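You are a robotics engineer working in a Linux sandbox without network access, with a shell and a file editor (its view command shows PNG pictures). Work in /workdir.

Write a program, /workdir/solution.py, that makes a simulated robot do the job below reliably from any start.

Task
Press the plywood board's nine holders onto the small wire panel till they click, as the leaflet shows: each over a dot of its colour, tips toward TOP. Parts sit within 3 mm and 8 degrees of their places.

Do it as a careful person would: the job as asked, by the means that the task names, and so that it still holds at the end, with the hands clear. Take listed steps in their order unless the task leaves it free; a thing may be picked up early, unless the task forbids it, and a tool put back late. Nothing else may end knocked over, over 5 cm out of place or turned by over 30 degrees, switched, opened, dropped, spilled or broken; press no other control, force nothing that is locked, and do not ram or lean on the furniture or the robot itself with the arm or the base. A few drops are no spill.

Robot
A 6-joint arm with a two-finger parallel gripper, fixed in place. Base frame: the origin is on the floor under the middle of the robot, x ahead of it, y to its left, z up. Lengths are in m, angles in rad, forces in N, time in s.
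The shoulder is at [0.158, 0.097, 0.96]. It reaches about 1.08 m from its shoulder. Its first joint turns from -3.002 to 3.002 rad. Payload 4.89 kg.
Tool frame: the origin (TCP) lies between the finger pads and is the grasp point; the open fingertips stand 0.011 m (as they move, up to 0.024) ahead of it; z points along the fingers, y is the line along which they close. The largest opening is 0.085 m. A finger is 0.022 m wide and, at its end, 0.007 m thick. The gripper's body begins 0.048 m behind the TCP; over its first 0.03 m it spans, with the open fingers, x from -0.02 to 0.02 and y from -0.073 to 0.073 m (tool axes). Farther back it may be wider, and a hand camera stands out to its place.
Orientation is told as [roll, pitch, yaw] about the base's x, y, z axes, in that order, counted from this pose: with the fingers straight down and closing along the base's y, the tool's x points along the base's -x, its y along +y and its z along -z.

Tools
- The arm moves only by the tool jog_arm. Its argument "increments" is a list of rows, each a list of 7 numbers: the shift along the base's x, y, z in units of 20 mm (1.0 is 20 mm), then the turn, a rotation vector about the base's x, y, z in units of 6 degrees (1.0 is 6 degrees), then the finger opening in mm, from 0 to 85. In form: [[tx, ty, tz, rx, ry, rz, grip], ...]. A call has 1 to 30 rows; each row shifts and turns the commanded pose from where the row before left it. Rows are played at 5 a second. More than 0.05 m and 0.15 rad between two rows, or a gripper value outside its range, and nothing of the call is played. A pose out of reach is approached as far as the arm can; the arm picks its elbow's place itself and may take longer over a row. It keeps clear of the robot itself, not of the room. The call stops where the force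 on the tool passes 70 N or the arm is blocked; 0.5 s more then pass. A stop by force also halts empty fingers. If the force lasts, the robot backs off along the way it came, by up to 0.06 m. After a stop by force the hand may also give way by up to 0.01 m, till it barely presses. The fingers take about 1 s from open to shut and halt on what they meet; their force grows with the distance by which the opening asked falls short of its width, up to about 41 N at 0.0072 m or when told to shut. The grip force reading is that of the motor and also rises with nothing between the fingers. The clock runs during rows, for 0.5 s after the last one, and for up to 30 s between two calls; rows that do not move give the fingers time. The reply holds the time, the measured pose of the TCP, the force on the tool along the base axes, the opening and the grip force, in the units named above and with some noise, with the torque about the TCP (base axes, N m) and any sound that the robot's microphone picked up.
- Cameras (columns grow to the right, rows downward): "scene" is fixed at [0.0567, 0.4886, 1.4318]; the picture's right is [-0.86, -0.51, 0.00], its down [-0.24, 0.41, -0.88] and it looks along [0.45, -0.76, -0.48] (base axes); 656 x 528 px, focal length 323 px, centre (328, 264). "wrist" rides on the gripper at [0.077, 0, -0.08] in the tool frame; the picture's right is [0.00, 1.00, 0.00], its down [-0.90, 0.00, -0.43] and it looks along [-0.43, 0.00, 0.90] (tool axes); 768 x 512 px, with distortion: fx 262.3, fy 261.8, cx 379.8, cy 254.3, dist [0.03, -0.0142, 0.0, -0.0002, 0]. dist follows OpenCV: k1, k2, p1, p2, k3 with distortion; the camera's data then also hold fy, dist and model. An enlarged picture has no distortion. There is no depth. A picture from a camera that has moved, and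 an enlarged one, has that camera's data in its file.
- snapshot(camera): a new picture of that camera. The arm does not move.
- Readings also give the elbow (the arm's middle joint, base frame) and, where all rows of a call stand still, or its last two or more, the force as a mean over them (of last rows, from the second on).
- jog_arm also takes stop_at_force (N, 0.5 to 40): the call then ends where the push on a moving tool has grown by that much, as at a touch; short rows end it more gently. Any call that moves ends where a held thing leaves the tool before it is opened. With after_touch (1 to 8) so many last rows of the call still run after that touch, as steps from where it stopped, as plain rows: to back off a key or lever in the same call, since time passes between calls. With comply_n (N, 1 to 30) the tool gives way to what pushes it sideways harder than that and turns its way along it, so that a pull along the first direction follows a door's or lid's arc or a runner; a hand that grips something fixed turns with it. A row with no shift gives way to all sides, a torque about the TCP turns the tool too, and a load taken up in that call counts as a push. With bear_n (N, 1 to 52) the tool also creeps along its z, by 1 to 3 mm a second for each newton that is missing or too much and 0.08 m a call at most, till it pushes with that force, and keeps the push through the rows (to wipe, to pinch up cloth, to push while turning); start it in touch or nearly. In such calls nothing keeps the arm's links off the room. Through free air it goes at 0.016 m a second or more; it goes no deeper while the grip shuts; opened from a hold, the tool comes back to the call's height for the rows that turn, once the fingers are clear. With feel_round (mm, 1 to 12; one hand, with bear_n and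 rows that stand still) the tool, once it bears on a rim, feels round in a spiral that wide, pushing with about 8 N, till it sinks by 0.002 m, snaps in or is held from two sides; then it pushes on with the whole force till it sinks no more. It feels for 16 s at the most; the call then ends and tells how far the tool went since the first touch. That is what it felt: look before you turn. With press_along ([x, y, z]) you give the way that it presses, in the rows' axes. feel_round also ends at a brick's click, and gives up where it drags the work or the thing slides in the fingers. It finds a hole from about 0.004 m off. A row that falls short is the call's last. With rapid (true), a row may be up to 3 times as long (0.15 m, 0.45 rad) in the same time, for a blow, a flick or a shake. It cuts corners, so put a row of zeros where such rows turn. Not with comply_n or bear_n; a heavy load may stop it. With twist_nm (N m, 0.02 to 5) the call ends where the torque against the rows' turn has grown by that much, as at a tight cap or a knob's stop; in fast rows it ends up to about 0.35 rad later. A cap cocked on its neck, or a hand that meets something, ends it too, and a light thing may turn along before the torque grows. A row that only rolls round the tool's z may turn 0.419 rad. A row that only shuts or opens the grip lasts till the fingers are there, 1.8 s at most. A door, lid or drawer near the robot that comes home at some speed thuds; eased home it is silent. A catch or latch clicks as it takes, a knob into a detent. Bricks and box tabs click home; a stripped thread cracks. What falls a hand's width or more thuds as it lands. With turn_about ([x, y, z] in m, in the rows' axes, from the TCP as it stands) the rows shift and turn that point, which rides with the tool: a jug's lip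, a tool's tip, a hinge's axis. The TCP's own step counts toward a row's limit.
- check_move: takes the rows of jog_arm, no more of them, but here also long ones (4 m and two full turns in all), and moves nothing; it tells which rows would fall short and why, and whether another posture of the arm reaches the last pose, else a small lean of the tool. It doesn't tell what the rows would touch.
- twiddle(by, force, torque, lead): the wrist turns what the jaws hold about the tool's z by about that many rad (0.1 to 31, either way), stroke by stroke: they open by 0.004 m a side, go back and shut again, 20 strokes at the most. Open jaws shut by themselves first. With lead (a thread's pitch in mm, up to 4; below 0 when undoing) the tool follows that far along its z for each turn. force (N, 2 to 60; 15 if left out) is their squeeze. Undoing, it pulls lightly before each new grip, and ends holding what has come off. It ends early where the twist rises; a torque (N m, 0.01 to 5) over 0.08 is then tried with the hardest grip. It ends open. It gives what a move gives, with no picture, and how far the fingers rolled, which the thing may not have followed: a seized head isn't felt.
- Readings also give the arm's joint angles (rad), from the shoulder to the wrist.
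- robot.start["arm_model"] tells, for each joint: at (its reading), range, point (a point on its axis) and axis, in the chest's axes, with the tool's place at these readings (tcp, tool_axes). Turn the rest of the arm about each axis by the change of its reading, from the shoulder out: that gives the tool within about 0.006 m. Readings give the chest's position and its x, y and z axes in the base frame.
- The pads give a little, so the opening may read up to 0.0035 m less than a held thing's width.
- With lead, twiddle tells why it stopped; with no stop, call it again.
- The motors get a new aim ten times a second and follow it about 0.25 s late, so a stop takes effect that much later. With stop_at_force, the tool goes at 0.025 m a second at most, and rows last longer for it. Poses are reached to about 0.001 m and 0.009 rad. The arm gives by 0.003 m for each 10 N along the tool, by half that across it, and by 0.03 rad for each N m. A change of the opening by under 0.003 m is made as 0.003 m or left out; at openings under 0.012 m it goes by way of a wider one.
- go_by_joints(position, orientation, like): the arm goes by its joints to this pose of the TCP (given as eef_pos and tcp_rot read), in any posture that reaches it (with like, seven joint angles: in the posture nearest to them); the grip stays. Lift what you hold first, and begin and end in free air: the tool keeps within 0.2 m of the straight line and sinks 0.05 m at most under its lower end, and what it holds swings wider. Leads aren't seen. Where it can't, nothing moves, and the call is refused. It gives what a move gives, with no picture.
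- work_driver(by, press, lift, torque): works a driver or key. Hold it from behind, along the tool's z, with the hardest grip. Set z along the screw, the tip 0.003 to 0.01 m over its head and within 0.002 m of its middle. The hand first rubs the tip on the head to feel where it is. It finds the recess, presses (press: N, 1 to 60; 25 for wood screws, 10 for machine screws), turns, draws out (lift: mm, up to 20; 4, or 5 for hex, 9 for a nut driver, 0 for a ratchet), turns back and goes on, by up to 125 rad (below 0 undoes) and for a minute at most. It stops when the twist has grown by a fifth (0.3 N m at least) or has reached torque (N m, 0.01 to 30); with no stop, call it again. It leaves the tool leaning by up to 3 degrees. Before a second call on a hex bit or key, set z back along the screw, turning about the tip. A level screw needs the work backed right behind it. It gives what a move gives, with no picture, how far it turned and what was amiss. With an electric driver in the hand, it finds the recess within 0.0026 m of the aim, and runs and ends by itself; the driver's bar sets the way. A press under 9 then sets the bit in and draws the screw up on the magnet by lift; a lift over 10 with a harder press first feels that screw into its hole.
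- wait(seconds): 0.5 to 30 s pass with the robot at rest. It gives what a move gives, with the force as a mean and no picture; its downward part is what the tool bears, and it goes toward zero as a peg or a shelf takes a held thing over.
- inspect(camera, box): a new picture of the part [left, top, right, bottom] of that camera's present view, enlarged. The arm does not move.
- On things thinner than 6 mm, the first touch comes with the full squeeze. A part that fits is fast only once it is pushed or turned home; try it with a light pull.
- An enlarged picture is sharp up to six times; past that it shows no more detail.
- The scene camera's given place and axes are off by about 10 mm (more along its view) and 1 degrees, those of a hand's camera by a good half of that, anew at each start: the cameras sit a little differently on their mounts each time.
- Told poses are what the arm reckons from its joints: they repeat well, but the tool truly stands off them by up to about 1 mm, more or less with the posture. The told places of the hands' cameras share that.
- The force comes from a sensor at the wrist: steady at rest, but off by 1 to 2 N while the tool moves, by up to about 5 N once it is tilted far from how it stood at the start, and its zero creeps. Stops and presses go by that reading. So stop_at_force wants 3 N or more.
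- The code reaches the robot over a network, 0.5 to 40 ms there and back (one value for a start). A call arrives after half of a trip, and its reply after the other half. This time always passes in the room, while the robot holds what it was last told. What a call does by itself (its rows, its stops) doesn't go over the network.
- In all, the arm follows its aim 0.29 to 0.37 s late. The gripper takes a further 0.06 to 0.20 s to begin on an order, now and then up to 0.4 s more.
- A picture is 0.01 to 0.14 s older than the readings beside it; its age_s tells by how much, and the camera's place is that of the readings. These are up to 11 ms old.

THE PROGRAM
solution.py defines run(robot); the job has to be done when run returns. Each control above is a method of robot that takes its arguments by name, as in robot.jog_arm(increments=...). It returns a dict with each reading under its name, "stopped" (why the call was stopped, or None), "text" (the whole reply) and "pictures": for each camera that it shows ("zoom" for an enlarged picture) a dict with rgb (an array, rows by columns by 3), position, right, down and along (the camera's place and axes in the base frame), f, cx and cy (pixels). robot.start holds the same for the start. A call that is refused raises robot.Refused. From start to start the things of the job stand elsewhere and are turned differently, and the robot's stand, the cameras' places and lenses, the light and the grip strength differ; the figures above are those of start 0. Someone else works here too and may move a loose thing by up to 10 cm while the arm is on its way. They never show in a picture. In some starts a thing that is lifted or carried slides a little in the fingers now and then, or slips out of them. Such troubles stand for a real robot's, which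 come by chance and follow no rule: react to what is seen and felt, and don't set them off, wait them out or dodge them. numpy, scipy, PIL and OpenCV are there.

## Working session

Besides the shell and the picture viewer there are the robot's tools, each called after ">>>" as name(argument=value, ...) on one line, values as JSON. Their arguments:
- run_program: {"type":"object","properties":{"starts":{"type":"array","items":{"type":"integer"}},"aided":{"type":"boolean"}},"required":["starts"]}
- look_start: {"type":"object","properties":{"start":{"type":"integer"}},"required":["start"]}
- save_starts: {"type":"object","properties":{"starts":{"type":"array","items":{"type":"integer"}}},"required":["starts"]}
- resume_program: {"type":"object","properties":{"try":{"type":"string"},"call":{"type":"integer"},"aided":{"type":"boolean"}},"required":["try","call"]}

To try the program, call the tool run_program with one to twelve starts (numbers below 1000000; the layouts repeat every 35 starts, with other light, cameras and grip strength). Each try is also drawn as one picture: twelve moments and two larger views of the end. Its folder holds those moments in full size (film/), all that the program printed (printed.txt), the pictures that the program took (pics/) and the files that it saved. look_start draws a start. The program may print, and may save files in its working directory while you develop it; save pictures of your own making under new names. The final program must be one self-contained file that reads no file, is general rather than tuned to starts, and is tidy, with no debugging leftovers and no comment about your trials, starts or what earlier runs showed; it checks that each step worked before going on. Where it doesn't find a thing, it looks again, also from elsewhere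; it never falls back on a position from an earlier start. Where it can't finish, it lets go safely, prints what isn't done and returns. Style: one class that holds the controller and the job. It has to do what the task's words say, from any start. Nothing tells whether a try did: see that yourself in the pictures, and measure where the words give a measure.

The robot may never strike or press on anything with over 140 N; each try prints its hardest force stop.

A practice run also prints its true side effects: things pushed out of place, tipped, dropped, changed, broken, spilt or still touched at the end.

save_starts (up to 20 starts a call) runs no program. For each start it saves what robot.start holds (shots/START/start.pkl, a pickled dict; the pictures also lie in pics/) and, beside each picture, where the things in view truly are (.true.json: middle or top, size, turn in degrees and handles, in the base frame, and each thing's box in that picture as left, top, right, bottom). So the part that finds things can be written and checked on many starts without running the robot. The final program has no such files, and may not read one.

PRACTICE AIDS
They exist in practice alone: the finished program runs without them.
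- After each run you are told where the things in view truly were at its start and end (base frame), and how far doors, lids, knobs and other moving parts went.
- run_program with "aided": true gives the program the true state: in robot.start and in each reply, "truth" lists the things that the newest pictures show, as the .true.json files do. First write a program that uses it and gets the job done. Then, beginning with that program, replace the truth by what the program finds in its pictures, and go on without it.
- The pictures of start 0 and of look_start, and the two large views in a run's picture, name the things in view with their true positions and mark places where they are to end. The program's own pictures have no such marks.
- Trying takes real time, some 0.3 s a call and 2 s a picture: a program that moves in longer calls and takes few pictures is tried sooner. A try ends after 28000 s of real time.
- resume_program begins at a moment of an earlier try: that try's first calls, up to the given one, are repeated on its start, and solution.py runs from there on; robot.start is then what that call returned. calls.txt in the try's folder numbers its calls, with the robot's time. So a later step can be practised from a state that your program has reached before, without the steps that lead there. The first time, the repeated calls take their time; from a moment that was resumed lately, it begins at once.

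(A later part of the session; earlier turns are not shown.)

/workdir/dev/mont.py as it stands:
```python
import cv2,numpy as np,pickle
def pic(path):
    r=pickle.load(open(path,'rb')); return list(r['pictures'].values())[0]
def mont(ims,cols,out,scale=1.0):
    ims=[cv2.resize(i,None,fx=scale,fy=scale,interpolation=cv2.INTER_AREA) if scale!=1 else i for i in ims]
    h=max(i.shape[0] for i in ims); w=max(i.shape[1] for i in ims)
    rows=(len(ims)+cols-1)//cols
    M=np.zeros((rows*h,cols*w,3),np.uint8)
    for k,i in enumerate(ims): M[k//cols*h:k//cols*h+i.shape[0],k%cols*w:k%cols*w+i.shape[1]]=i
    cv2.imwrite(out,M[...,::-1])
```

```bash
cd /workdir
mkdir -p dev/src; cat > dev/src/10_geometry.py <<'EOF'
"""Press the nine holders onto the wire panel, in the leaflet's order.

The hand camera finds the panel by its printed dots, which also calibrate the camera's mount.
Each holder is located by fitting its shape to several views.  A holder that lies on its side is
taken with a leaning hand and stood up on the board, then taken from above, pressed onto its wire
crossing until it clicks, and checked with a light pull and a look.

Poses are 4x4 matrices in the robot's base frame.  The board's frame has its origin on the plywood
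under the panel's middle, y toward TOP and z up.  A holder's frame has its origin between the ends
of its legs, y toward its tips and z away from the legs.
"""
from types import SimpleNamespace as Record

import cv2
import numpy as np
from scipy import ndimage
from scipy.optimize import least_squares
from scipy.spatial import ConvexHull
from scipy.spatial.transform import Rotation

MM = 0.001
DEG = np.pi / 180
UP = np.array([0.0, 0.0, 1.0])

# The leaflet's steps: the holder's colour and its wire crossing, in cells from the panel's middle.
LEAFLET = [("black", -3, 1), ("orange", -1, 1), ("green", 1, 1), ("green", 3, 1),
           ("blue", -2, 0), ("blue", 2, 0), ("white", -3, -1), ("white", 0, -1), ("white", 3, -1)]
NAMES = {"black": "caliper sleeve", "orange": "pliers fork", "green": "long clip hook",
         "blue": "pen loop", "white": "short clip hook"}
PITCH = 36.5 * MM
DOTS = np.array([[column * PITCH, row * PITCH, 0.0] for _, column, row in LEAFLET])
DOT_RADIUS = 13.5 * MM
BOARD_THICKNESS = 9 * MM
SEAT_HEIGHT = 3 * MM


# ---------------------------------------------------------------- geometry

def unit(v):
    return v / (np.linalg.norm(v, axis=-1, keepdims=True) + 1e-12)


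def dot(a, b):
    return (a * b).sum(-1)


def frame(position=(0.0, 0.0, 0.0), axes=np.eye(3)):
    """Pose(s) from position(s) and rotation matrices."""
    position, axes = np.asarray(position, float), np.asarray(axes, float)
    pose = np.zeros(np.broadcast_shapes(position.shape[:-1], axes.shape[:-2]) + (4, 4))
    pose[..., :3, :3], pose[..., :3, 3], pose[..., 3, 3] = axes, position, 1.0
    return pose


def turn(vector):
    """Rotation matrices of rotation vectors."""
    vector = np.asarray(vector, float)
    return Rotation.from_rotvec(vector.reshape(-1, 3)).as_matrix().reshape(vector.shape + (3,))


def spin(angle):
    """Pose(s) turned about z."""
    return frame(axes=turn(np.multiply.outer(angle, UP)))


def inverse(pose):
    axes = np.swapaxes(pose[..., :3, :3], -1, -2)
    return frame(-(axes @ pose[..., :3, 3:])[..., 0], axes)


def apply(pose, points):
    """Points (n, 3) moved by each pose."""
    return points @ np.swapaxes(pose[..., :3, :3], -1, -2) + pose[..., None, :3, 3]


def shifted(pose, offset):
    return frame(offset) @ pose


def difference(a, b):
    """The shift and the rotation vector that take pose a to pose b."""
    return b[:3, 3] - a[:3, 3], Rotation.from_matrix(b[:3, :3] @ a[:3, :3].T).as_rotvec()


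def grid(*axes):
    """All combinations of the given coordinates, one per row."""
    return np.stack(np.meshgrid(*axes, indexing="ij"), -1).reshape(-1, len(axes))


def box(x0, x1, y0, y1, z0, z1):
    """The lowest and the highest corner of a box that is given in mm."""
    return np.sort(np.array([[x0, y0, z0], [x1, y1, z1]]) * MM, axis=0)


def corners(bounds):
    return grid(*bounds.T)


def skin(bounds, step):
    """Points on the surface of a box, at most a step apart."""
    points = grid(*[np.linspace(a, b, int(np.ceil((b - a) / step)) + 1) for a, b in bounds.T])
    return points[((points == bounds[0]) | (points == bounds[1])).any(1)]


def board_boxes():
    """The plywood with its rim and name plate; the panel's brackets and frame; the wires."""
    wood = [box(-300, 300, -96, 104, -9, 0), box(-300, 300, -96, -90, 0, 4),
            box(-300, 300, 98, 104, 0, 4), box(-300, -294, -96, 104, 0, 4),
            box(294, 300, -96, 104, 0, 4), box(-290, -170, 92, 98, 0, 24)]
    border = []
    for a in (-1, 1):
        border += [box(-149, 149, 70 * a, 76 * a, 7, 13), box(143 * a, 149 * a, -76, 76, 7, 13),
                   box(-12, 12, 76 * a, 82.5 * a, 0, 12), box(149 * a, 155.5 * a, -12, 12, 0, 12)]
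        border += [box(133 * a, 155.5 * a, 60 * b, 82.5 * b, 0, 12) for b in (-1, 1)]
    wires = [box(x - 1.5, x + 1.5, -73, 73, 7, 10) for x in np.arange(-3, 4) * PITCH / MM]
    wires += [box(-146, 146, y - 1.5, y + 1.5, 10, 13) for y in np.arange(-1, 2) * PITCH / MM]
    return wood, border, wires


WOOD, BORDER, WIRES = board_boxes()

EOF
cat > dev/src/30_hand.py <<'EOF'

# ---------------------------------------------------------------- the hand and the arm

PAD_HALF_WIDTH = 11 * MM
PAD_LENGTH = 37.5 * MM
WIDE_OPEN = 85 * MM
HAND_DOWN = np.diag([-1.0, 1.0, -1.0])


def tip_reach(opening):
    """How far the fingertips stand ahead of the TCP: they swing on links of 57.5 mm."""
    return np.sqrt((57.5 * MM) ** 2 - (opening / 2 - 5.5 * MM) ** 2) - 33 * MM


# A finger's boxes have y counted from its pad's face and z from its tip.
FINGER_BOXES = [box(-11, 11, 0, 7.5, -38, 0), box(-8, 8, 7, 14.5, -38, -10)]
LINK_BOXES = [box(-14, 14, 2, 34, -52, -36), box(-19.5, 19.5, 2, 14, -66, -38)]
BODY_BOXES = [box(-20, 20, -73, 73, -80, -48), box(-55, -30, -14, 14, -110, -62),
              box(58, 97, -18, 18, -108, -66), box(35, 60, -8, 8, -118, -90)]
FINGER_POINTS = np.vstack([skin(FINGER_BOXES[0], 2.8 * MM), skin(FINGER_BOXES[1], 4 * MM)])
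LINK_POINTS = np.vstack([skin(b, 8 * MM) for b in LINK_BOXES])
BODY_POINTS = np.vstack(
    [skin(b, 14 * MM) for b in BODY_BOXES]
    + [[0.04 * np.cos(a), 0.04 * np.sin(a), -z]
       for a, z in grid(np.arange(16) * np.pi / 8, np.arange(0.08, 0.2, 0.015))])


def on_both_fingers(points, opening):
    """Points of a finger, in the tool's frame, for both fingers at each opening."""
    opening = np.asarray(opening, float)
    right = points + np.stack([0 * opening, opening / 2, tip_reach(opening)], -1)[..., None, :]
    return np.concatenate([right, right * [1, -1, 1]], -2)


def arm_measures(start):
    """Link lengths and joint ranges of the six-joint arm, from the model that it tells."""
    model = start["arm_model"]
    point, across = np.array(model["point"]), np.array(model["axis"][1])

    def length(a, b):
        return np.linalg.norm(np.cross(point[b] - point[a], across))

    hand = abs(dot(np.array(model["tcp"]) - point[5], np.array(model["axis"][6])))
    return Record(shoulder=point[0] + start["chest position"], upper=length(1, 3), fore=length(3, 4),
                  side=dot(point[5] - point[0], across), wrist=length(5, 6) ** 2, hand=hand,
                  ranges=np.array(model["range"])[[0, 1, 3, 4, 5, 6]])


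def posture(arm, pose):
    """The elbow-up posture for each tool pose: is it in reach, its angles, points along the arm.

    The angles are the arm's heading, the wrist's pitch and sideways swing, and the hand's roll.
    """
    x, z = pose[..., :3, 0], pose[..., :3, 2]
    centre = pose[..., :3, 3] - arm.hand * z - arm.shoulder
    spread = np.maximum(np.hypot(centre[..., 0], centre[..., 1]), arm.side)
    heading = np.arctan2(centre[..., 1], centre[..., 0]) - np.arcsin(arm.side / spread)
    ahead = np.stack([np.cos(heading), np.sin(heading), 0 * heading], -1)
    left = np.cross(UP, ahead)
    link = unit(np.cross(z, left))
    wrist = centre - arm.wrist * link
    out, high = dot(wrist, ahead), wrist[..., 2]
    bend = (out ** 2 + high ** 2 - arm.upper ** 2 - arm.fore ** 2) / (2 * arm.upper * arm.fore)
    bend = np.arccos(np.clip(bend, -1, 1))
    lift = np.arctan2(out, high) - np.arctan2(arm.fore * np.sin(bend), arm.upper + arm.fore * np.cos(bend))
    pitch = np.arctan2(-link[..., 2], dot(link, ahead))
    swing = np.arccos(np.clip(dot(z, left), -1, 1))
    roll = np.arctan2(-dot(x, np.cross(z, link)), -dot(x, link))
    joints = np.stack([heading, lift, bend, lift + bend - pitch, swing, roll], -1)
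    reachable = ((joints > arm.ranges[:, 0] + 0.06) & (joints < arm.ranges[:, 1] - 0.06)).all(-1)
    reachable &= (bend > 0.25) & (np.sin(swing) > 0.4) & (spread > 0.3)
    elbow = arm.upper * (ahead * np.sin(lift)[..., None] + UP * np.cos(lift)[..., None])
    fore_end = wrist - arm.side * left
    points = [centre + 0.04 * z, centre - 0.02 * z, wrist + 0.04 * link, wrist - 0.02 * link,
              wrist - 0.06 * left, fore_end - 0.02 * left]
    points += [fore_end + share * (elbow - fore_end) for share in np.arange(1, 9) / 8]
    return reachable, np.stack([heading, pitch, swing, roll], -1), np.stack(points, -2) + arm.shoulder


def glide(arm, start, goal, step, turn_step):
    """Poses on the straight way from start to goal, the hand turning as its joints allow."""
    first, last = posture(arm, np.stack([start, goal]))[1]
    way = goal[:3, 3] - start[:3, 3]
    for count in range(max(1, int(np.ceil(np.linalg.norm(way) / step))), 500):
        share = np.linspace(0, 1, count + 1)[:, None]
        heading, pitch, swing, roll = (first + share * (last - first)).T[..., None]
        ahead = np.concatenate([np.cos(heading), np.sin(heading), 0 * heading], -1)
        left = np.cross(UP, ahead)
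        link = ahead * np.cos(pitch) - UP * np.sin(pitch)
        z = np.cross(left, link) * np.sin(swing) + left * np.cos(swing)
        x = -link * np.cos(roll) - np.cross(z, link) * np.sin(roll)
        axes = np.stack([x, np.cross(z, x), z], -1)
        if (1 + 2 * np.cos(turn_step) <= (axes[1:] * axes[:-1]).sum((1, 2))).all():
            break
    return frame(start[:3, 3] + share * way, axes)[1:]

EOF
python3 - <<'EOF'
import re
p='/workdir/dev/src/30_hand.py'; s=open(p).read()
s=s.replace("""    hand = abs(dot(np.array(model["tcp"]) - point[5], np.array(model["axis"][6])))
    return Record(shoulder=point[0] + start["chest position"], upper=length(1, 3), fore=length(3, 4),
                  side=dot(point[5] - point[0], across), wrist=length(5, 6) ** 2, hand=hand,
""","""    to_tcp = np.array(model["tcp"]) - point[5]
    return Record(shoulder=point[0] + start["chest position"], upper=length(1, 3), fore=length(3, 4),
                  side=dot(point[5] - point[0], across), wrist=abs(dot(to_tcp, model["axis"][5])),
                  hand=abs(dot(to_tcp, model["axis"][6])),
""")
open(p,'w').write(s)
EOF
cat > dev/build.py <<'EOF'
import glob,sys
src=''.join(open(f).read() for f in sorted(glob.glob('/workdir/dev/src/*.py')))
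open('/workdir/dev/sol.py','w').write(src)
for extra in sys.argv[1:]: src+='\n\n'+open(extra).read()
open('/workdir/solution.py','w').write(src)
EOF
python3 dev/build.py; cat > dev/t_ik.py <<'EOF'
import sys; sys.path.insert(0,'dev')
from sol import *
import pickle,glob
for i in (0,5,13):
    s=pickle.load(open(f'shots/{i}/start.pkl','rb')); arm=arm_measures(s); 
    w=s['pictures']['wrist']; C=frame(w['position'],np.array([w['right'],w['down'],w['along']]).T)
    T=frame(np.array(s['arm_model']['tcp'])+s['chest position'],np.array(s['arm_model']['tool_axes']).T)
    T2=frame(np.array(s['eef_pos']),np.array(s['arm_model']['tool_axes']))
    print({k:np.round(v,4) for k,v in vars(arm).items() if k!='ranges'}); print((inverse(T)@C).round(4)[:3].tolist(),(inverse(T2)@C).round(4)[:3].tolist())
s=pickle.load(open(f'shots/0/start.pkl','rb')); arm=arm_measures(s)
for f in glob.glob('runs/005_start0/cal*_r.pkl'):
    r=pickle.load(open(f,'rb')); T=frame(r['eef_pos'],Rotation.from_euler('xyz',r['tcp_rot']).as_matrix()@HAND_DOWN)
    ok,a,P=posture(arm,T); j=r['joint angles']; print(ok,a.round(3),j,round(j[1]+j[3]-j[4],3),P[-1].round(3),r['elbow'])
    print(abs(glide(arm,T2,T,0.04,0.12)[-1]-T).max())
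EOF
python3 dev/t_ik.py
```

```text
{'shoulder': array([ 6.0e-02, -1.0e-04,  9.6e-01]), 'upper': np.float64(0.425), 'fore': np.float64(0.392), 'side': np.float64(0.134), 'wrist': np.float64(0.1), 'hand': np.float64(0.242)}
[[-0.0, -0.9029, -0.4298, 0.0769], [1.0, -0.0002, 0.0005, 0.0003], [-0.0005, -0.4298, 0.9029, -0.0808]] [[0.0, -0.9023, -0.4312, 0.0771], [1.0, -0.0002, 0.0005, 0.0001], [-0.0005, -0.4312, 0.9023, -0.0808]]
{'shoulder': array([5.99e-02, 2.00e-04, 9.60e-01]), 'upper': np.float64(0.425), 'fore': np.float64(0.392), 'side': np.float64(0.134), 'wrist': np.float64(0.1), 'hand': np.float64(0.2421)}
[[0.0007, -0.9026, -0.4306, 0.0763], [1.0, 0.0007, 0.0002, -0.0], [0.0002, -0.4306, 0.9026, -0.0812]] [[0.0007, -0.903, -0.4296, 0.0766], [1.0, 0.0007, 0.0002, 0.0003], [0.0002, -0.4296, 0.903, -0.0811]]
{'shoulder': array([0.0602, 0.    , 0.9601]), 'upper': np.float64(0.425), 'fore': np.float64(0.392), 'side': np.float64(0.134), 'wrist': np.float64(0.1), 'hand': np.float64(0.242)}
[[0.001, -0.9029, -0.4299, 0.077], [1.0, 0.0006, 0.0011, 0.0003], [-0.0007, -0.4299, 0.9029, -0.0807]] [[0.001, -0.9023, -0.4309, 0.0768], [1.0, 0.0006, 0.0011, 0.0004], [-0.0007, -0.4309, 0.9023, -0.0806]]
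True [-0.241 -0.038  1.487 -1.092] [-0.241, 0.339, 0.0, 1.429, 1.806, 1.487, -1.091] -0.038 [ 0.197 -0.034  1.361] [0.1988, -0.027, 1.361]
3.3306690738754696e-16
True [-0.189 -0.207  1.528 -0.168] [-0.188, 0.201, 0.0, 1.676, 2.084, 1.529, -0.168] -0.207 [ 0.143 -0.016  1.376] [0.145, -0.0089, 1.376]
1.1102230246251565e-16
True [-0.1   -0.066  1.628  0.792] [-0.099, 0.346, 0.0, 1.426, 1.838, 1.628, 0.792] -0.066 [ 0.203 -0.014  1.36 ] [0.2041, -0.007, 1.3601]
1.1102230246251565e-16
True [-0.14   0.308  1.613 -0.111] [-0.14, 0.705, 0.0, 0.794, 1.19, 1.613, -0.112] 0.309 [ 0.333 -0.039  1.284] [0.334, -0.032, 1.2842]
2.220446049250313e-16
```

```bash
cd /workdir; cat >> dev/src/30_hand.py <<'EOF'

# ---------------------------------------------------------------- what is in the way

def height_field(points, area, cell):
    """The highest point in each cell of an area of the board's frame; at least the desk."""
    size = np.round((area[1] - area[0]) / cell).astype(int)
    heights = np.full(size, -BOARD_THICKNESS, np.float32)
    index = np.floor((points[:, :2] - area[0]) / cell).astype(int)
    inside = ((index >= 0) & (index < size)).all(1)
    np.maximum.at(heights, tuple(index[inside].T), points[inside, 2].astype(np.float32))
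    return Record(heights=heights, origin=area[0], cell=cell)


def padded(field, radius):
    """The heights at which a ball's middle rests on the field."""
    steps = np.arange(-int(radius / field.cell + 0.5), int(radius / field.cell + 0.5) + 1) * field.cell
    gap = np.maximum(np.hypot(*np.meshgrid(steps, steps)) - field.cell / 2, 0)
    ball = np.sqrt(np.maximum(radius ** 2 - gap ** 2, 0))
    heights = ndimage.grey_dilation(field.heights, footprint=gap < radius, structure=ball)
    return Record(heights=heights, origin=field.origin, cell=field.cell)


def headroom(field, points):
    """How far points of the board's frame stand above the field."""
    index = ((points[..., :2] - field.origin) / field.cell).astype(int)
    index = np.clip(index, 0, np.array(field.heights.shape) - 1)
    return points[..., 2] - field.heights[index[..., 0], index[..., 1]]


def relief(points):
    """Padded height fields for the fingers (three margins), their links, the hand and the arm."""
    near = height_field(points, np.array([[-0.5, -0.25], [0.5, 0.3]]), MM)
    whole = np.array([[-1.0, -0.5], [1.0, 0.7]])
    return Record(bare=near, fingers=[padded(near, r * MM) for r in (0.9, 1.8, 3.2)],
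                  links=padded(height_field(points, whole, 2.5 * MM), 5 * MM),
                  body=padded(height_field(points, whole, 5 * MM), 11 * MM),
                  arm=padded(height_field(points, whole, 12 * MM), 60 * MM))


BOARD_POINTS = np.vstack([grid(np.arange(a[0], b[0], 0.9 * MM), np.arange(a[1], b[1], 0.9 * MM), b[2:])
                          for a, b in WOOD + BORDER + WIRES])

EOF
cat > dev/src/40_pictures.py <<'EOF'

# ---------------------------------------------------------------- pictures

def project(view, points):
    """Pixels (column, row) and depths of points."""
    local = (points - view.pose[:3, 3]) @ view.pose[:3, :3]
    depth = np.maximum(local[..., 2:], 1e-3)
    return local[..., :2] / depth * view.focal + view.centre, depth[..., 0]


def rays(view, pixels):
    """Directions through pixels, scaled to a depth of one."""
    flat = (pixels - view.centre) / view.focal
    return np.concatenate([flat, np.ones_like(flat[..., :1])], -1) @ view.pose[:3, :3].T


def within(view, pixels, margin=0):
    return ((pixels >= margin) & (pixels <= np.array(view.rgb.shape[1::-1]) - 1 - margin)).all(-1)


def sample(image, pixels):
    """The image's values at pixels of any arrangement, interpolated."""
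    flat = pixels.reshape(-1, 2).astype(np.float32)
    table = np.resize(flat, (len(flat) // 1024 + 1, 1024, 2))
    values = cv2.remap(image, table, None, cv2.INTER_LINEAR, borderMode=cv2.BORDER_REPLICATE)
    return values.reshape(-1, *image.shape[2:])[:len(flat)].reshape(pixels.shape[:-1] + image.shape[2:])


def blurred(image, sigma):
    return cv2.GaussianBlur(image.astype(np.float32), (0, 0), sigma)


def find_panel(view):
    """The board's pose from the leaflet's pattern of coloured dots, or None."""
    red, green, blue = np.moveaxis(np.log(blurred(view.rgb, 0.7) + 15), -1, 0)
    masks = {"green": green - np.maximum(red, blue) > 0.15,
             "blue": (blue - red > 0.4) & (blue - green > 0.12),
             "orange": (red - green > 0.3) & (red - blue > 0.85)}
    brightness = blurred(green, 1.5)
    names = [step[0] for step in LEAFLET]
    over_dot = DOTS[:, None] + grid([-6.5 * MM, 6.5 * MM], [-6.5 * MM, 6.5 * MM], [0.0])
    beside_dot = DOTS[:, None] + grid([-PITCH / 2, PITCH / 2], [-PITCH / 2, PITCH / 2], [0.0])
    best, found = 0.55, None
    for colour in ("blue", "green"):
        first, second = DOTS[[name == colour for name in names]]
        spots = []
        for sigma in (1.5, 3.5):
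            _, _, stats, middles = cv2.connectedComponentsWithStats(np.uint8(blurred(masks[colour], sigma) > 0.3))
            spots += list(middles[1:][np.argsort(-stats[1:, cv2.CC_STAT_AREA])[:15]])
        ways = [way / -way[2] for way in rays(view, np.reshape(spots, (-1, 2))) if way[2] < -0.2]
        for a, b in ((a, b) for a in ways for b in ways):
            height = np.linalg.norm(second - first) / (np.linalg.norm(b - a) + 1e-9)
            if not 0.1 < height < 0.9:
                continue
            board = frame(view.pose[:3, 3] + height * a) @ spin(np.arctan2(*(b - a)[1::-1])) @ frame(-first)
            pixels = project(view, apply(board, over_dot))[0]
            if not within(view, pixels).all():
                continue
            columns, rows = np.moveaxis(np.round(pixels).astype(int), -1, 0)
            sheet = np.median(sample(brightness, project(view, apply(board, beside_dot))[0]), axis=1)
            lighter = np.median(brightness[rows, columns], axis=1) - sheet
            shares = [masks[name][rows[k], columns[k]].mean() if name in masks
                      else float(lighter[k] > 0.03 if name == "white" else lighter[k] < -0.15)
                      for k, name in enumerate(names)]
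            score = np.mean(shares) - 0.5 * sum(share == 0 for share in shares[:6])
            if score > best:
                best, found = score, board
    return found


def dot_centres(view, board):
    """The dots that the view shows near where the board's pose puts them: places and pixels."""
    angles = np.arange(72) * np.pi / 36
    spokes = np.stack([np.cos(angles), np.sin(angles), 0 * angles], -1)
    radii = np.arange(5, 19, 0.1) * MM
    shifts = grid(*[np.arange(-4, 4.1, 0.25) * MM] * 2, [0.0])
    image, places, pixels = blurred(view.rgb, 0.6), [], []
    for place in DOTS:
        along = project(view, apply(board, place + spokes[:, None] * radii[:, None]))[0]
        if not within(view, along).all():
            continue
        colours = sample(image, along)
        contrast = unit(np.median(colours[:, :40], axis=(0, 1)) - np.median(colours[:, -10:], axis=(0, 1)))
        drop = -ndimage.gaussian_filter1d(colours @ contrast, 2.0, axis=1, order=1)
        rim = spokes * radii[40 + drop[:, 40:].argmax(1), None]
        miss = np.linalg.norm(rim - shifts[:, None], axis=-1) - DOT_RADIUS
        guess = shifts[np.exp(-(miss / (0.5 * MM)) ** 2).sum(1).argmax()]
        circle = least_squares(lambda c: (np.linalg.norm(rim[:, :2] - c[:2], axis=1) - c[2]) / MM,
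                               [guess[0], guess[1], DOT_RADIUS], loss="cauchy", f_scale=0.15, x_scale=MM)
        on_rim = abs(circle.fun) < 0.3
        if on_rim.mean() > 0.4 and np.linalg.norm(spokes[on_rim].mean(0)) < 0.4:
            places.append(place)
            pixels.append(project(view, apply(board, place[None] + [*circle.x[:2], 0.0]))[0][0])
    return np.reshape(places, (-1, 3)), np.reshape(pixels, (-1, 2))


def calibrate(sightings, board):
    """The camera's offset on its mount and the level board's pose, from (view, places, pixels)."""
    def poses(x):
        return frame(x[:3], turn(x[3:6])), shifted(board, x[6:9]) @ spin(x[9])

    def misses(x):
        offset, moved = poses(x)
        rows = [x[:3] / (16 * MM), x[3:6] / (1.3 * DEG)]
        for view, places, pixels in sightings:
            trial = Record(pose=view.told @ offset, focal=view.focal, centre=view.centre)
            rows.append((project(trial, apply(moved, places))[0] - pixels).ravel())
        return np.concatenate(rows)

    fit = least_squares(misses, np.zeros(10), loss="soft_l1", f_scale=0.4, x_scale=MM)
    return *poses(fit.x), np.median(abs(fit.fun[6:]))

EOF
cat > dev/src/70_control.py <<'EOF'

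# ---------------------------------------------------------------- the controller and the job

class Setback(Exception):
    """A step did not go as planned."""


class PanelFitter:
    """Moves the arm, keeps track of the things on the desk, and fits the holders."""

    def __init__(self, robot):
        self.robot = robot
        self.arm = arm_measures(robot.start)
        self.note(robot.start)
        self.opening = WIDE_OPEN
        self.lens = robot.start["pictures"]["wrist"]
        self.mount = inverse(self.pose) @ self.camera_pose(self.lens)
        self.mount_error = np.eye(4)
        self.board = None
        self.relief = None
        self.clutter = np.zeros((0, 3))
        self.holders = []
        self.held = None

    # ------------------------------------------------------------ moving

    def note(self, reply):
        """Keep the readings of a reply."""
        self.reply = reply
        self.pose = frame(reply["eef_pos"], Rotation.from_euler("xyz", reply["tcp_rot"]).as_matrix() @ HAND_DOWN)
        self.gap = reply["finger_gap"]

    def play(self, poses, opening=None, **options):
        """Send the tool through these poses, one row each; return why it stopped, if it did."""
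        self.opening = self.opening if opening is None else float(np.clip(opening, 0, WIDE_OPEN))
        rows = []
        for before, after in zip([self.pose, *poses], poses):
            shift, twist = difference(before, after)
            rows.append([*map(float, shift / (20 * MM)), *map(float, twist / (6 * DEG)), self.opening / MM])
        for first in range(0, len(rows), 30):
            self.note(self.robot.jog_arm(increments=rows[first:first + 30], **options))
            if self.reply["stopped"]:
                return self.reply["stopped"]
        return None

    def slide(self, offset, step=10 * MM, opening=None, **options):
        """Shift the tool along a straight line."""
        count = max(1, int(np.ceil(np.linalg.norm(offset) / step)))
        return self.play(shifted(self.pose, np.outer(np.arange(1, count + 1) / count, offset)), opening, **options)

    def set_fingers(self, opening):
        self.play([self.pose] * 3, opening)

    def clearance(self, poses, opening, terrain=None):
        """For each pose: 0 if it is out of reach or hits something, else 1 to 3 by the fingers' room."""
        terrain = terrain or self.relief
        reachable, _, arm_points = posture(self.arm, poses)
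        grade = np.where(reachable, 3, 0)
        if terrain is None:
            return grade
        to_board = inverse(self.board)
        local, opening = to_board @ poses, np.broadcast_to(opening, len(poses))
        checks = [(terrain.arm, lambda k: apply(to_board, arm_points[k])),
                  (terrain.links, lambda k: apply(local[k], on_both_fingers(LINK_POINTS, opening[k]))),
                  (terrain.body, lambda k: apply(local[k], BODY_POINTS))]
        for field, points in checks:
            left = np.flatnonzero(grade)
            grade[left[headroom(field, points(left)).min(1) < 0]] = 0
        left = np.flatnonzero(grade)
        fingers = apply(local[left], on_both_fingers(FINGER_POINTS, opening[left]))
        grade[left] = sum(headroom(field, fingers).min(1) > 0 for field in terrain.fingers)
        return grade

    def route(self, goal):
        """Rows of a free way to the goal, going higher or nearer the robot if need be; or None."""
        step, turn_step = (25 * MM, 0.11) if self.held else (42 * MM, 0.135)
        inward = -unit((self.pose[:3, 3] + goal[:3, 3] - 2 * self.arm.shoulder) * [1, 1, 0])
        level = max(self.pose[2, 3], goal[2, 3])
        ways = [[goal]]
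        for back, rise in ((0, 0), (0, 0.03), (0, 0.07), (0.06, 0.05), (0.06, 0.12), (0.15, 0.1), (0.2, 0.25)):
            ways.append([shifted(end, inward * back + UP * (level + rise - end[2, 3]))
                         for end in (self.pose, goal)] + [goal])
        for stops in ways:
            legs = list(zip([self.pose, *stops], stops))
            dense = np.concatenate([glide(self.arm, a, b, 8 * MM, 0.06) for a, b in legs])
            away = np.minimum(*(np.linalg.norm(dense[:, :3, 3] - end[:3, 3], axis=1) for end in (self.pose, goal)))
            lowered = shifted(dense, -UP * np.minimum(away / 2, 12 * MM)[:, None])
            free = self.clearance(lowered, max(self.opening, self.gap)) > 0
            if self.held and self.relief:
                carried = apply(inverse(self.board) @ lowered @ self.held.in_hand, self.held.shape.corners)
                free &= headroom(self.relief.links, carried).min(1) > 0
            if free.all() and posture(self.arm, dense)[0].all():
                rows = [row for a, b in legs for row in (*glide(self.arm, a, b, step, turn_step), b)]
                return rows[:-1]
        return None

    def travel(self, goal):
        """Go to a pose in free air."""
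        rows = self.route(goal)
        if rows is None:
            raise Setback("no free way")
        stopped = self.play(rows)
        shift, twist = difference(self.pose, goal)
        if stopped or np.linalg.norm(shift) > 4 * MM or np.linalg.norm(twist) > 2 * DEG:
            raise Setback(f"the arm fell short: {stopped}")

    # ------------------------------------------------------------ looking

    @staticmethod
    def camera_pose(picture):
        axes = np.array([picture["right"], picture["down"], picture["along"]]).T
        return frame(picture["position"], Rotation.from_matrix(axes).as_matrix())

    def picture(self, target=None, zoom=1.0):
        """A view from the hand camera, enlarged around the target."""
        size = np.array(self.lens["rgb"].shape[1::-1])
        middle = size / 2
        if target is not None:
            camera = Record(pose=self.pose @ self.mount @ self.mount_error, focal=self.lens["f"],
                            centre=np.array([self.lens["cx"], self.lens["cy"]]))
            middle = np.clip(project(camera, target)[0], size / zoom / 2, size - size / zoom / 2)
        area = [int(round(v)) for v in (*(middle - size / zoom / 2), *(middle + size / zoom / 2))]
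        shot = self.robot.inspect(camera="wrist", box=area)["pictures"]["zoom"]
        told = self.camera_pose(shot)
        return Record(rgb=np.asarray(shot["rgb"])[..., :3], told=told, pose=told @ self.mount_error,
                      focal=shot["f"], centre=np.array([shot["cx"], shot["cy"]]) - 0.5,
                      tool=self.pose, gap=self.gap)

    def go_to_view(self, target, offset, raised=10 * DEG, rolls=np.arange(-180, 180, 15) * DEG):
        """Bring the camera to target + offset, or as near to that as it can go.

        The target appears `raised` above the picture's middle, where no finger hides it.
        """
        inward = -unit((target - self.arm.shoulder) * [1, 1, 0])
        distance, poses, costs = np.linalg.norm(offset), [], []
        for back, more in grid(np.arange(0, 0.9, 0.1), [0.0, 0.15, 0.3]):
            away = unit(offset / distance + back * inward + more * UP)
            right = unit(np.cross(self.board[:3, 0] * -1.0, away))
            right = np.cross(away, right)
            axes = np.stack([right, np.cross(-away, right), -away], -1)
            cameras = frame(target + away * distance * (1 + more), axes) @ spin(rolls)
            poses.append(cameras @ frame(axes=turn([-raised, 0, 0])) @ inverse(self.mount @ self.mount_error))
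            costs.append(np.full(len(rolls), 8 * back + 10 * more))
        poses, costs = np.concatenate(poses), np.concatenate(costs)
        costs += 0.5 * np.linalg.norm(posture(self.arm, poses)[1] - posture(self.arm, self.pose)[1], axis=1)
        costs[self.clearance(shifted(poses, -15 * MM * UP), WIDE_OPEN) * posture(self.arm, poses)[0] == 0] = np.inf
        for k in np.argsort(costs)[:8]:
            if np.isfinite(costs[k]) and self.route(poses[k]) is not None:
                return self.travel(poses[k])
        raise Setback("no place to look from")

    def on_board(self, x, y, z=0.0):
        return apply(self.board, np.array([[x, y, z]]))[0]

    def look_from(self, target, offset, zoom, **options):
        """A view of the target from an offset along the board's axes."""
        self.go_to_view(target, self.board[:3, :3] @ offset, **options)
        return self.picture(target, zoom)

    # ------------------------------------------------------------ getting to know the desk

    def find_board(self):
        """Pan the raised hand until its camera sees the panel."""
        outward = self.pose[:3, 3] - self.arm.shoulder
        heading = np.arctan2(outward[1], outward[0])
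        self.travel(shifted(self.pose, UP * max(0.0, 0.33 - outward[2])))
        for radius, pan in ((r, p) for r in (0.5, 0.62) for p in (0, -35, 35, -70, 70, -105, 105)):
            try:
                self.travel(frame(self.arm.shoulder) @ spin(heading + pan * DEG)
                            @ frame([radius, 0.0, 0.35], turn([0, -10 * DEG, 0]) @ HAND_DOWN))
            except Setback:
                continue
            self.board = find_panel(self.picture())
            if self.board is not None:
                return
        raise Setback("the wire panel is nowhere to be seen")

    def calibrate_camera(self):
        """Look at the dots from several sides to learn the camera's true mount and the board's pose."""
        sightings = []
        for offset, roll in (((0, -0.06, 0.24), 0), ((-0.14, -0.06, 0.21), -60), ((0, -0.16, 0.2), 0),
                             ((0.12, -0.08, 0.22), 60), ((0.1, -0.04, 0.23), 0), ((-0.1, -0.1, 0.22), 0)):
            try:
                view = self.look_from(self.on_board(0, 0), offset, 2, rolls=(roll + np.arange(-30, 31, 15)) * DEG)
            except Setback:
                continue
            board = find_panel(view)
            if board is not None:
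                sightings.append((view, *dot_centres(view, board)))
        if sum(len(places) >= 5 for _, places, _ in sightings) < 3:
            raise Setback("the panel's dots can't be made out")
        self.mount_error, self.board, _ = calibrate(sightings, self.board)
        return sightings

EOF
cat > dev/x_collect.py <<'EOF'
import pickle,time
def run(robot):
    f=PanelFitter(robot); D={}
    f.find_board(); print('board',f.board[:3,3].round(3))
    D['stereo']=[]
    for x in (0.25,-0.15):
        f.go_to_view(f.on_board(x,0.12), f.board[:3,:3]@[0,-0.3,0.42],rolls=np.zeros(1))
        a=f.picture(); f.slide(f.pose[:3,1]*0.04,0.04); D['stereo'].append((a,f.picture()))
    f.relief=relief(np.vstack([BOARD_POINTS,grid(np.arange(0.35,0.8,0.004),np.arange(0.0,0.3,0.004),[0.25])]))
    S=f.calibrate_camera(); D['cal']=S
    print([len(s[1]) for s in S],f.mount_error[:3,3].round(4),f.board[:3,3].round(4),calibrate(S,f.board)[2])
    D['survey']=[]
    for x,y in ((-0.36,-0.08),(-0.26,0.05),(-0.17,-0.1),(-0.02,0.05),(0.1,-0.1),(0.2,0.05),(0.31,-0.08)):
        try:
            f.go_to_view(f.on_board(x,0.03),f.board[:3,:3]@[0,y-0.03,0.22],raised=15*DEG,rolls=np.r_[-20:21:10,160:201:10]*DEG)
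        except Setback as e:
            print(x,y,e); continue
        D['survey'].append((f.picture(),f.picture(f.on_board(np.clip(x,-0.24,0.24),0),2)))
    D['board']=f.board; D['err']=f.mount_error; D['truth']=robot.start.get('truth')
    pickle.dump(D,open('data.pkl','wb'))
EOF
python3 dev/build.py dev/x_collect.py; cat > dev/t_find.py <<'EOF'
import sys; sys.path.insert(0,'dev')
from sol import *
from mont import *
import time
for i in range(10):
    out=[]
    for n in ('find','over0','cal0','cal1','cal3'):
        p=pic(f'runs/005_start{i}/{n}.pkl'); v=Record(rgb=p['rgb'],pose=PanelFitter.camera_pose(p),focal=p['f'],centre=np.array([p['cx'],p['cy']])-.5)
        t=time.time(); b=find_panel(v); out.append(None if b is None else (b[:3,3].round(3).tolist(),len(dot_centres(v,b)[0])))
    print(i,out,round(time.time()-t,2))
EOF
python3 dev/t_find.py
```

```text
0 [([0.743, -0.019, 0.884], 1), ([0.751, -0.018, 0.878], 9), ([0.752, -0.018, 0.874], 9), None, ([0.745, -0.018, 0.877], 9)] 0.09
1 [([0.79, -0.014, 0.89], 3), ([0.801, -0.017, 0.877], 8), None, ([0.799, -0.021, 0.875], 8), ([0.798, -0.018, 0.876], 9)] 0.08
2 [([0.699, -0.021, 0.869], 2), ([0.699, -0.019, 0.858], 9), ([0.698, -0.019, 0.859], 9), None, ([0.702, -0.019, 0.859], 9)] 0.1
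3 [None, ([0.803, 0.031, 0.878], 9), ([0.803, 0.032, 0.88], 9), ([0.8, 0.03, 0.873], 7), ([0.796, 0.031, 0.88], 9)] 0.12
4 [([0.795, 0.136, 0.88], 2), ([0.801, 0.136, 0.871], 9), None, ([0.79, 0.126, 0.879], 4), ([0.802, 0.137, 0.867], 7)] 0.11
5 [([0.372, -0.614, 0.879], 1), ([0.379, -0.619, 0.873], 9), ([0.381, -0.62, 0.87], 9), None, ([0.378, -0.618, 0.874], 8)] 0.1
6 [None, ([0.794, -0.019, 0.858], 5), ([0.795, -0.019, 0.859], 8), ([0.797, -0.021, 0.859], 8), ([0.799, -0.019, 0.858], 9)] 0.1
7 [([0.798, 0.08, 0.874], 1), ([0.802, 0.08, 0.874], 8), ([0.804, 0.08, 0.867], 6), ([0.8, 0.08, 0.873], 8), ([0.797, 0.081, 0.877], 9)] 0.09
8 [None, ([0.802, 0.085, 0.872], 6), ([0.809, 0.084, 0.867], 5), ([0.798, 0.083, 0.869], 8), ([0.798, 0.083, 0.874], 9)] 0.09
9 [([0.852, 0.027, 0.883], 2), ([0.857, 0.031, 0.873], 7), ([0.855, 0.03, 0.871], 9), ([0.856, 0.033, 0.866], 7), ([0.854, 0.03, 0.873], 9)] 0.1
```

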